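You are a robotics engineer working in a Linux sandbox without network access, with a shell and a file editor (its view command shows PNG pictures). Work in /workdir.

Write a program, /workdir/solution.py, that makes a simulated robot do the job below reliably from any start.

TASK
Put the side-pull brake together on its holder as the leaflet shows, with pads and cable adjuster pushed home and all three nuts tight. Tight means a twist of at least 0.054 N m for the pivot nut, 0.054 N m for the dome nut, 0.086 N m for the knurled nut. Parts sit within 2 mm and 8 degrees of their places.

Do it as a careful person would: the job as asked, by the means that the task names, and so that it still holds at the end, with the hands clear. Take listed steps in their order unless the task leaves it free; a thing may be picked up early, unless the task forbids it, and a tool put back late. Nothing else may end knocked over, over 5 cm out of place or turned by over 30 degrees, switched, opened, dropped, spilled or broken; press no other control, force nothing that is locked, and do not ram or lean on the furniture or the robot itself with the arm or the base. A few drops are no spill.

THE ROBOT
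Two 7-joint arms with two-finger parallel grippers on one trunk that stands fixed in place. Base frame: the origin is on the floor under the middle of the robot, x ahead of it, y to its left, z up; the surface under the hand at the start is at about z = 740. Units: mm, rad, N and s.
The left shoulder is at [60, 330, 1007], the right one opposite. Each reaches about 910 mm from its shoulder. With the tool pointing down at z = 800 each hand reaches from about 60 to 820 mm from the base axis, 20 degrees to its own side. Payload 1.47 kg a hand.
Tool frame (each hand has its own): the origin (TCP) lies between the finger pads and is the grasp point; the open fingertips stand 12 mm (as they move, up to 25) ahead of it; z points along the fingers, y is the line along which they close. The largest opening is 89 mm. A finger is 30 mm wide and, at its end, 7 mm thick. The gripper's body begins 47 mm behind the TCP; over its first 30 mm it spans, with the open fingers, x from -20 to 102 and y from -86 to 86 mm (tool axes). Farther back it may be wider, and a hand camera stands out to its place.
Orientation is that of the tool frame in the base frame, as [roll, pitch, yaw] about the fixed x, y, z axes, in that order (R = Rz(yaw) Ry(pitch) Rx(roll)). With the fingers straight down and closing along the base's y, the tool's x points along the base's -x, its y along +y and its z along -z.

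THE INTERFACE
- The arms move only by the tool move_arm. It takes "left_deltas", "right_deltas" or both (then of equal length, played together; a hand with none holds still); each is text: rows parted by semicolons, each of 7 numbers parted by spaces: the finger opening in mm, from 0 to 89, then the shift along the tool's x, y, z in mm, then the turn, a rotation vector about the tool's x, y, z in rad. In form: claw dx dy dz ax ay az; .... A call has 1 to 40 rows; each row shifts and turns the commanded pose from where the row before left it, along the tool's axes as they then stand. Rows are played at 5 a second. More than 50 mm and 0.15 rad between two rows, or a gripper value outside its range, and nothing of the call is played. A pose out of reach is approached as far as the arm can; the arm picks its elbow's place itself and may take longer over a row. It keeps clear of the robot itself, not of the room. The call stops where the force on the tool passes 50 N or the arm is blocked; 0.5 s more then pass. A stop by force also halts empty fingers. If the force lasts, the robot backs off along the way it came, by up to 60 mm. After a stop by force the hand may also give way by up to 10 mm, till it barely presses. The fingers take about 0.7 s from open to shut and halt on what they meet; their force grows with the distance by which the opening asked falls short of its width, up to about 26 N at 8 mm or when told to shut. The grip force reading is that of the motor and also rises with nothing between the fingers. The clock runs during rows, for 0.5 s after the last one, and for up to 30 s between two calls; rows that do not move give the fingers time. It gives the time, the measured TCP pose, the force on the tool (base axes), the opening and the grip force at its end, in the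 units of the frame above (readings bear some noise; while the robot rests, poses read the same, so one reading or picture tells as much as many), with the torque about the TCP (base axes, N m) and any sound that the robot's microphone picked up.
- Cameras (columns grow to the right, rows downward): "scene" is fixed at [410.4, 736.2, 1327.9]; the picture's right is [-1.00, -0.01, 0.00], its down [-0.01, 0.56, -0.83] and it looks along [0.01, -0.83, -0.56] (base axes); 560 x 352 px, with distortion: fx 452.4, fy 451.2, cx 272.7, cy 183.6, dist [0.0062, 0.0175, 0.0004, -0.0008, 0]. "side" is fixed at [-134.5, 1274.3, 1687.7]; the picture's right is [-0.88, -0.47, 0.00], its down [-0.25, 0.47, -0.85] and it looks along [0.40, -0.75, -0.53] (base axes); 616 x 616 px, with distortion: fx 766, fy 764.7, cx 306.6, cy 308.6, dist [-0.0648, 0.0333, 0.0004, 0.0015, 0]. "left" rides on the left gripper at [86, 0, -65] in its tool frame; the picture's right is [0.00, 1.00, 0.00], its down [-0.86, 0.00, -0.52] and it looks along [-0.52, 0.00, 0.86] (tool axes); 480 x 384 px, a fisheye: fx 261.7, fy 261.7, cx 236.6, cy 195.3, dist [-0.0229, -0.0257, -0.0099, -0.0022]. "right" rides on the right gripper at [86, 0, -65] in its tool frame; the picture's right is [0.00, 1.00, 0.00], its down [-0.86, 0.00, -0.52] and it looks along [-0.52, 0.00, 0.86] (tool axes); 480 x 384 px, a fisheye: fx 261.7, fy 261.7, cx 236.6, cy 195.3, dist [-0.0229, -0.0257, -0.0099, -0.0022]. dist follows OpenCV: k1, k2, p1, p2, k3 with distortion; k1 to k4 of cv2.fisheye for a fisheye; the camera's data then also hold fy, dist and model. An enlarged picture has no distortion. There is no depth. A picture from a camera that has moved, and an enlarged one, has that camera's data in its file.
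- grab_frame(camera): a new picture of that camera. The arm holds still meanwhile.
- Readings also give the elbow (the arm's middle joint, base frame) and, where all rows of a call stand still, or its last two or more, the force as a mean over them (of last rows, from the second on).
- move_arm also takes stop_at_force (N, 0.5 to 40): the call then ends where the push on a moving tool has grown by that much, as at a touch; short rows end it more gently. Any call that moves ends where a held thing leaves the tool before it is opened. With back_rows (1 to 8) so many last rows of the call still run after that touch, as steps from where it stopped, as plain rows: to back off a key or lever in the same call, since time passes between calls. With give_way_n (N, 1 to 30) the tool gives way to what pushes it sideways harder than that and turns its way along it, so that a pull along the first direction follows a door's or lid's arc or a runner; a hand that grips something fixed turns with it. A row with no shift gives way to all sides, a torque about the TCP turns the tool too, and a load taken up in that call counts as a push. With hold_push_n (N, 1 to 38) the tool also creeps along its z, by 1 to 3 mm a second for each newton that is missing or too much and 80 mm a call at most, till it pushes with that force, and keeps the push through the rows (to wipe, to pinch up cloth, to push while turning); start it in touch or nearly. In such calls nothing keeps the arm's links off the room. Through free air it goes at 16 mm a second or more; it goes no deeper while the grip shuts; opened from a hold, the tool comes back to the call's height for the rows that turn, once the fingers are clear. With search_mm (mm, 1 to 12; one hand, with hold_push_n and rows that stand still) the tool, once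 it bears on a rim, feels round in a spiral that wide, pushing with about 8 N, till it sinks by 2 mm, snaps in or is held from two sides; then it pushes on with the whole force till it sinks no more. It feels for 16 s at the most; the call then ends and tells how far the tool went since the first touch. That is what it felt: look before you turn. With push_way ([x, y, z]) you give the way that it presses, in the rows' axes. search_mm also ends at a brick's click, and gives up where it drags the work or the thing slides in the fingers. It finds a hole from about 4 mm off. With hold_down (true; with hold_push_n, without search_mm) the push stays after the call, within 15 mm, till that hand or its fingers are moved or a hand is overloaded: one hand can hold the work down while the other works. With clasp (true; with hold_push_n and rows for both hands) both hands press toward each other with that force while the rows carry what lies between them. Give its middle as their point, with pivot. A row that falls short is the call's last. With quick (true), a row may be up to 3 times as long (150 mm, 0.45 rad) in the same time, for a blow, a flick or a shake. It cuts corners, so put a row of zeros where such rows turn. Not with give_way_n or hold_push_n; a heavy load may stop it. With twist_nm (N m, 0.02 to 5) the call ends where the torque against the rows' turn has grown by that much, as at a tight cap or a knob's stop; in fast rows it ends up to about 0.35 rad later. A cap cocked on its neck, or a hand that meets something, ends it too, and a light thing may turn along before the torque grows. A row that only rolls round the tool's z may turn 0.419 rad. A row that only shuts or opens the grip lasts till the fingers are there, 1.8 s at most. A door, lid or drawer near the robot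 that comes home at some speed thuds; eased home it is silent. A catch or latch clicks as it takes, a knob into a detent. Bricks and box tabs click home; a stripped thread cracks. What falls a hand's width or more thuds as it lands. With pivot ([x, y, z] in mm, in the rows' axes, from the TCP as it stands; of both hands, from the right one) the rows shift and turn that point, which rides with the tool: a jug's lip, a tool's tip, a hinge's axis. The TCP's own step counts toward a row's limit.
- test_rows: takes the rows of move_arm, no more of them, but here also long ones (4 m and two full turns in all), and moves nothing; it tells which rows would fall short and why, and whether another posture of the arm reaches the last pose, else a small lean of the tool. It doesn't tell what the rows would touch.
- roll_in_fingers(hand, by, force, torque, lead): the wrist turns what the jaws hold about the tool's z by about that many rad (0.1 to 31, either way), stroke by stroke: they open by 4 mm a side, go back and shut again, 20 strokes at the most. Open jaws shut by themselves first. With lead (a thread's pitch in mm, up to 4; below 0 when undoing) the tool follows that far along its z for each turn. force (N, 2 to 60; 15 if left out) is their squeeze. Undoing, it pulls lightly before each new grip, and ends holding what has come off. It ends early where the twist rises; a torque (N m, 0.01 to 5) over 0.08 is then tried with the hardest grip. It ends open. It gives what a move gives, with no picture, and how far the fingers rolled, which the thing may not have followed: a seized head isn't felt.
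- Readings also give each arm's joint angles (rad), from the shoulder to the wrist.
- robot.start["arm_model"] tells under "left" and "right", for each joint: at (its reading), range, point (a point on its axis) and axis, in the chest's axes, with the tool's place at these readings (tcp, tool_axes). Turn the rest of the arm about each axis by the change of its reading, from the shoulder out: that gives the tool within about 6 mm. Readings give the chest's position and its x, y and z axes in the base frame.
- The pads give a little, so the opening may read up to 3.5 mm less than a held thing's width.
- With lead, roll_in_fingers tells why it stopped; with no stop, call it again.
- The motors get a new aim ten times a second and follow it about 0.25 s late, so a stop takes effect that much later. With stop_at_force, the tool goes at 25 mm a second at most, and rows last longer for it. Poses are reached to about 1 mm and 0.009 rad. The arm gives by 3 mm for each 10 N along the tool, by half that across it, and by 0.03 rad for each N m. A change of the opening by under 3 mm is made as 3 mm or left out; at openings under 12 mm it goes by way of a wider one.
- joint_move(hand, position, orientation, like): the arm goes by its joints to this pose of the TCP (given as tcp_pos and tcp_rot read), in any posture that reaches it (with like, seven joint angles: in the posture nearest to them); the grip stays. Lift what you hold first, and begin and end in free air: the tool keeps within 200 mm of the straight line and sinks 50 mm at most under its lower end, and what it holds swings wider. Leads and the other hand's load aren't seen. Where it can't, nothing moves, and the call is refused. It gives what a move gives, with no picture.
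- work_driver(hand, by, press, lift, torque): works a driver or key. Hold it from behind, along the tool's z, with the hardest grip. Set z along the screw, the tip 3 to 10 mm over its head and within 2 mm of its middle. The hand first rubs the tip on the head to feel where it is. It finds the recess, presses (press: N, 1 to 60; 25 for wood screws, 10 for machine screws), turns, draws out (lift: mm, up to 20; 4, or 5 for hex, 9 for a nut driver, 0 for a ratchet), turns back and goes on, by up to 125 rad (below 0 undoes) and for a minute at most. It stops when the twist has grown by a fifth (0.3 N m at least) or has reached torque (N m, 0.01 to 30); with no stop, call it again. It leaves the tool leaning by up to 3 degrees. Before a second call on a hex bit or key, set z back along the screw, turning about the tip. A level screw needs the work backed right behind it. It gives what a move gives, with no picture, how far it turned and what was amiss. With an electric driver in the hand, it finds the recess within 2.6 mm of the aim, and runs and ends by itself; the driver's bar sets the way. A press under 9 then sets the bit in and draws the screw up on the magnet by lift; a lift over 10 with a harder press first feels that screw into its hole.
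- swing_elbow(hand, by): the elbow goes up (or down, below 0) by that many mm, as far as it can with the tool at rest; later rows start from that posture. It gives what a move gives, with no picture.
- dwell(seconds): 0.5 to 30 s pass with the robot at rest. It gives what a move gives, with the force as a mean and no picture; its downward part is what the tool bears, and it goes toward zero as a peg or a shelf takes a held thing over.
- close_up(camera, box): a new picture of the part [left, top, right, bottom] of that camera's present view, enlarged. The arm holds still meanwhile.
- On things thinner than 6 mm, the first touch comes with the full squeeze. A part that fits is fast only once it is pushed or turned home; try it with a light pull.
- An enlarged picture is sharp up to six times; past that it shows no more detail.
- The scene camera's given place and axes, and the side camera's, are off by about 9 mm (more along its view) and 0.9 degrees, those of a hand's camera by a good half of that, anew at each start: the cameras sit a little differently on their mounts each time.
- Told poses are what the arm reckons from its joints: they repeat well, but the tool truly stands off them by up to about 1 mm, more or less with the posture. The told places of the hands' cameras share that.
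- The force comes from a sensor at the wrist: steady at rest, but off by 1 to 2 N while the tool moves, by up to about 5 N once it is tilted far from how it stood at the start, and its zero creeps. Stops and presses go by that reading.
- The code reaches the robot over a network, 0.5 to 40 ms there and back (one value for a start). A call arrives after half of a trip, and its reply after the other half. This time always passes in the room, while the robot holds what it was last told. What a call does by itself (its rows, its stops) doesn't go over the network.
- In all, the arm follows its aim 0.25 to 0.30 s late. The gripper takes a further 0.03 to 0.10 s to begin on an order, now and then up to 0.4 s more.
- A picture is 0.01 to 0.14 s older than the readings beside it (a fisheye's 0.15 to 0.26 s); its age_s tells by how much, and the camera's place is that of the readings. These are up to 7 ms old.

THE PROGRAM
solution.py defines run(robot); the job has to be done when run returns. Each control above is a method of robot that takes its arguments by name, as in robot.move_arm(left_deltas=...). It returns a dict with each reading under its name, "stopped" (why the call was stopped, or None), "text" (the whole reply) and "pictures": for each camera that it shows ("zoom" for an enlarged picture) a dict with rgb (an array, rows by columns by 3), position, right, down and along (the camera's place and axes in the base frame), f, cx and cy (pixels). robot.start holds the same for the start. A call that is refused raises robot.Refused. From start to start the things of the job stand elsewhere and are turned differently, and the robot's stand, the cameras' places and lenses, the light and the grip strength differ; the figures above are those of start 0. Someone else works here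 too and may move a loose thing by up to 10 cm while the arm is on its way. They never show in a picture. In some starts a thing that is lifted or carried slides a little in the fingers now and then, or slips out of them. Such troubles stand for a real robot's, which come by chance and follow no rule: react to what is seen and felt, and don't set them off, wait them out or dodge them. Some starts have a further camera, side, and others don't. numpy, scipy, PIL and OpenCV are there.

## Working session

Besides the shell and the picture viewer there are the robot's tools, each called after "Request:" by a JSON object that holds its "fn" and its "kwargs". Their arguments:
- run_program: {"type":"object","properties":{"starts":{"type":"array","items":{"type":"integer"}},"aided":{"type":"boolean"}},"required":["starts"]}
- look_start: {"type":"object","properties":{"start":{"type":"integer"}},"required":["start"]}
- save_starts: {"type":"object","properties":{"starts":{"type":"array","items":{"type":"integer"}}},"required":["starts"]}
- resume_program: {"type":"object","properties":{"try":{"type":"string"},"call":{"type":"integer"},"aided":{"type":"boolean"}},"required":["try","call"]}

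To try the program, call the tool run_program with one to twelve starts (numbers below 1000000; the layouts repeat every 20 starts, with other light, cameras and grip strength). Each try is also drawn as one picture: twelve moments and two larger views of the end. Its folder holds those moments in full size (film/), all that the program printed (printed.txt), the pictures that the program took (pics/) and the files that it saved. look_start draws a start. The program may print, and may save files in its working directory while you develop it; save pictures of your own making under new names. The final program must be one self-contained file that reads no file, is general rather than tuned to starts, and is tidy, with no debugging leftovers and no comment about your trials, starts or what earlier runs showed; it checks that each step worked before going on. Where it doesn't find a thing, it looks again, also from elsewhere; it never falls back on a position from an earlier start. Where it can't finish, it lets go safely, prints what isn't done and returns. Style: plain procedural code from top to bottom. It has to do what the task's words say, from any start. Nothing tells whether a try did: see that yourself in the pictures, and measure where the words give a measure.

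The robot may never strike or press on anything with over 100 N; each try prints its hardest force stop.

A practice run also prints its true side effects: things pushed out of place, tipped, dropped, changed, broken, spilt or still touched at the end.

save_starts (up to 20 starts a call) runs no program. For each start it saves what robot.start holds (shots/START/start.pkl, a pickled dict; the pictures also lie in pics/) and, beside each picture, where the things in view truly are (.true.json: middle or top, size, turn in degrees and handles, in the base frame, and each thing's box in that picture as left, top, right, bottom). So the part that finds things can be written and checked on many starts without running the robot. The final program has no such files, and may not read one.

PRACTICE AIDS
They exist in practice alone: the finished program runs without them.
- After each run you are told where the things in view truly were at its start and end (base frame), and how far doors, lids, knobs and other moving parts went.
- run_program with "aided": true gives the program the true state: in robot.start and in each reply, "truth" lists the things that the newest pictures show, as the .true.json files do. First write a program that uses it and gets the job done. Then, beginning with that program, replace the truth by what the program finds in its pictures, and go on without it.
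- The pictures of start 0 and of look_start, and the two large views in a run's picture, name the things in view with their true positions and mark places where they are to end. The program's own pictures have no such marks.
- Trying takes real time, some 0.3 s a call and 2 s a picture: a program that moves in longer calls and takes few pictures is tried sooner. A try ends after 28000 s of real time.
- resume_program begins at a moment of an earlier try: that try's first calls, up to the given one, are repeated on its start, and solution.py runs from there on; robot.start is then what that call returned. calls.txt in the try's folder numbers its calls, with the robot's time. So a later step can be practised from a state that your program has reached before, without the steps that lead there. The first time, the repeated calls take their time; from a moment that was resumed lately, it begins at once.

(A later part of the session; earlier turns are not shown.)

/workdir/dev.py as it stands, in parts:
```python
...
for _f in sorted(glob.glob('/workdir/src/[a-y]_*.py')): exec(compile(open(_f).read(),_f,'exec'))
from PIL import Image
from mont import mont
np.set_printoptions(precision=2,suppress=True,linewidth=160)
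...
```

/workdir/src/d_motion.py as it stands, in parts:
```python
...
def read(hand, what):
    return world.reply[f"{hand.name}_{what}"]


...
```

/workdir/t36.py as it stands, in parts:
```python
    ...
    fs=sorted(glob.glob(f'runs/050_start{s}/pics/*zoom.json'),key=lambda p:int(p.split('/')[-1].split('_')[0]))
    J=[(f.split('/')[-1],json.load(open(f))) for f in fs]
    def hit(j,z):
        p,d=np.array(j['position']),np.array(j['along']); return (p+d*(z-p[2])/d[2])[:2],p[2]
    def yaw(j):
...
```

```bash
cd /workdir && python3 - <<'E'
import glob,json,numpy as np
fs=sorted(glob.glob('runs/050_start527/pics/*zoom.json'),key=lambda p:int(p.split('/')[-1].split('_')[0]))
print(json.load(open(fs[-1])))
for f in fs[-16:]:
    j=json.load(open(f)); print(f.split('/')[-1],{k:np.round(v,2).tolist() for k,v in j.items() if k in('position','along','right','cx','cy','f')})
E
```

```text
{'position': [571.0, -85.0, 963.3], 'right': [-0.9996, -0.0284, 0.0039], 'down': [-0.0222, 0.8534, 0.5208], 'along': [-0.0181, 0.5205, -0.8537], 'f': 520.9, 'cx': 239.7, 'cy': 373.6, 'age_s': 0.211}
559_zoom.json {'position': [449.2, -1.9, 936.3], 'right': [0.0, 1.0, 0.0], 'along': [0.52, -0.0, -0.86], 'f': 778.5, 'cx': 215.4, 'cy': 222.8}
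584_zoom.json {'position': [448.3, -3.0, 940.6], 'right': [0.0, 1.0, 0.0], 'along': [0.52, -0.0, -0.86], 'f': 931.9, 'cx': 212.4, 'cy': 284.1}
589_zoom.json {'position': [549.0, 196.4, 876.7], 'right': [-0.0, -1.0, -0.0], 'along': [-0.51, 0.0, -0.86], 'f': 1279.0, 'cx': 201.5, 'cy': 28.4}
599_zoom.json {'position': [755.4, 37.6, 884.5], 'right': [0.0, -1.0, 0.0], 'along': [-0.52, -0.0, -0.86], 'f': 651.4, 'cx': 212.2, 'cy': 2.2}
613_zoom.json {'position': [570.4, -83.9, 964.3], 'right': [-1.0, -0.03, -0.0], 'along': [-0.01, 0.52, -0.85], 'f': 521.2, 'cx': 236.8, 'cy': 375.6}
622_zoom.json {'position': [624.0, -31.4, 910.1], 'right': [-1.0, -0.01, 0.0], 'along': [-0.01, 0.52, -0.85], 'f': 831.7, 'cx': 190.0, 'cy': 284.0}
627_zoom.json {'position': [598.1, 105.7, 878.0], 'right': [-0.0, -1.0, 0.0], 'along': [-0.52, 0.0, -0.85], 'f': 1706.9, 'cx': 185.5, 'cy': 143.3}
637_zoom.json {'position': [665.8, 14.7, 900.9], 'right': [-0.24, -0.97, -0.0], 'along': [-0.5, 0.13, -0.86], 'f': 652.3, 'cx': 217.9, 'cy': 150.7}
645_zoom.json {'position': [663.3, 15.5, 925.8], 'right': [-0.25, -0.97, 0.01], 'along': [-0.48, 0.12, -0.87], 'f': 1369.1, 'cx': 200.6, 'cy': 227.2}
651_zoom.json {'position': [513.5, 29.5, 874.1], 'right': [0.87, -0.49, -0.0], 'along': [-0.25, -0.45, -0.86], 'f': 1703.8, 'cx': 212.0, 'cy': 97.4}
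661_zoom.json {'position': [579.9, 122.8, 903.2], 'right': [1.0, 0.01, 0.0], 'along': [0.0, -0.52, -0.85], 'f': 659.8, 'cx': 221.1, 'cy': 138.9}
950_zoom.json {'position': [577.3, 53.2, 966.6], 'right': [1.0, -0.03, 0.0], 'along': [-0.01, -0.52, -0.86], 'f': 522.1, 'cx': 242.4, 'cy': 373.9}
953_zoom.json {'position': [587.1, 92.6, 955.0], 'right': [1.0, -0.03, 0.0], 'along': [-0.01, -0.52, -0.86], 'f': 1128.8, 'cx': 236.9, 'cy': 479.2}
958_zoom.json {'position': [657.5, -10.5, 918.4], 'right': [-0.53, -0.85, -0.0], 'along': [-0.44, 0.27, -0.86], 'f': 1710.1, 'cx': 197.6, 'cy': 153.5}
1371_zoom.json {'position': [668.6, 14.7, 928.8], 'right': [-0.25, -0.97, 0.0], 'along': [-0.5, 0.13, -0.85], 'f': 1314.0, 'cx': 189.7, 'cy': 229.8}
1375_zoom.json {'position': [571.0, -85.0, 963.3], 'right': [-1.0, -0.03, 0.0], 'along': [-0.02, 0.52, -0.85], 'f': 520.9, 'cx': 239.7, 'cy': 373.6}
```

```bash
cd /workdir && python3 - <<'E'
s=open('t36.py').read()
s=s.replace("J=[(f.split('/')[-1],json.load(open(f))) for f in fs]","from PIL import Image\n    J=[(f.split('/')[-1],dict(json.load(open(f)),size=Image.open(f[:-4]+'png').size)) for f in fs]")
s=s.replace("p,d=np.array(j['position']),np.array(j['along']);","p=np.array(j['position']); d=np.array(j['along'])+np.array(j['right'])*(j['size'][0]/2-j['cx'])/j['f']+np.array(j['down'])*(j['size'][1]/2-j['cy'])/j['f'];")
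s=s.replace("<10 and","<15 and")
open('t36.py','w').write(s)
E
python3 t36.py
```

```text
524 603_zoom.json 614_zoom.json 2nd aims at [524.  44.] turn in hand -211.7 past whole turns 65.3 arm -92
526 602_zoom.json 612_zoom.json 2nd aims at [486.  28.] turn in hand 78.2 past whole turns 28.2 arm -91
527 651_zoom.json 661_zoom.json 2nd aims at [585.  32.] turn in hand 29.4 past whole turns 33.4 arm -93
528 561_zoom.json 571_zoom.json 2nd aims at [433. -65.] turn in hand -17.0 past whole turns 27.0 arm -92
529 548_zoom.json 558_zoom.json 2nd aims at [527. -18.] turn in hand -14.2 past whole turns 31.8 arm -92
530 673_zoom.json 683_zoom.json 2nd aims at [432.  84.] turn in hand 57.9 past whole turns 29.9 arm -91
531 686_zoom.json 697_zoom.json 2nd aims at [483.  25.] turn in hand 92.3 past whole turns 25.3 arm -92
534 616_zoom.json 627_zoom.json 2nd aims at [484.  21.] turn in hand -71.7 past whole turns 30.3 arm -92
537 614_zoom.json 625_zoom.json 2nd aims at [424.  86.] turn in hand 4.2 past whole turns 27.2 arm -92
543 641_zoom.json 651_zoom.json 2nd aims at [580. -15.] turn in hand -10.7 past whole turns 27.3 arm -92
```

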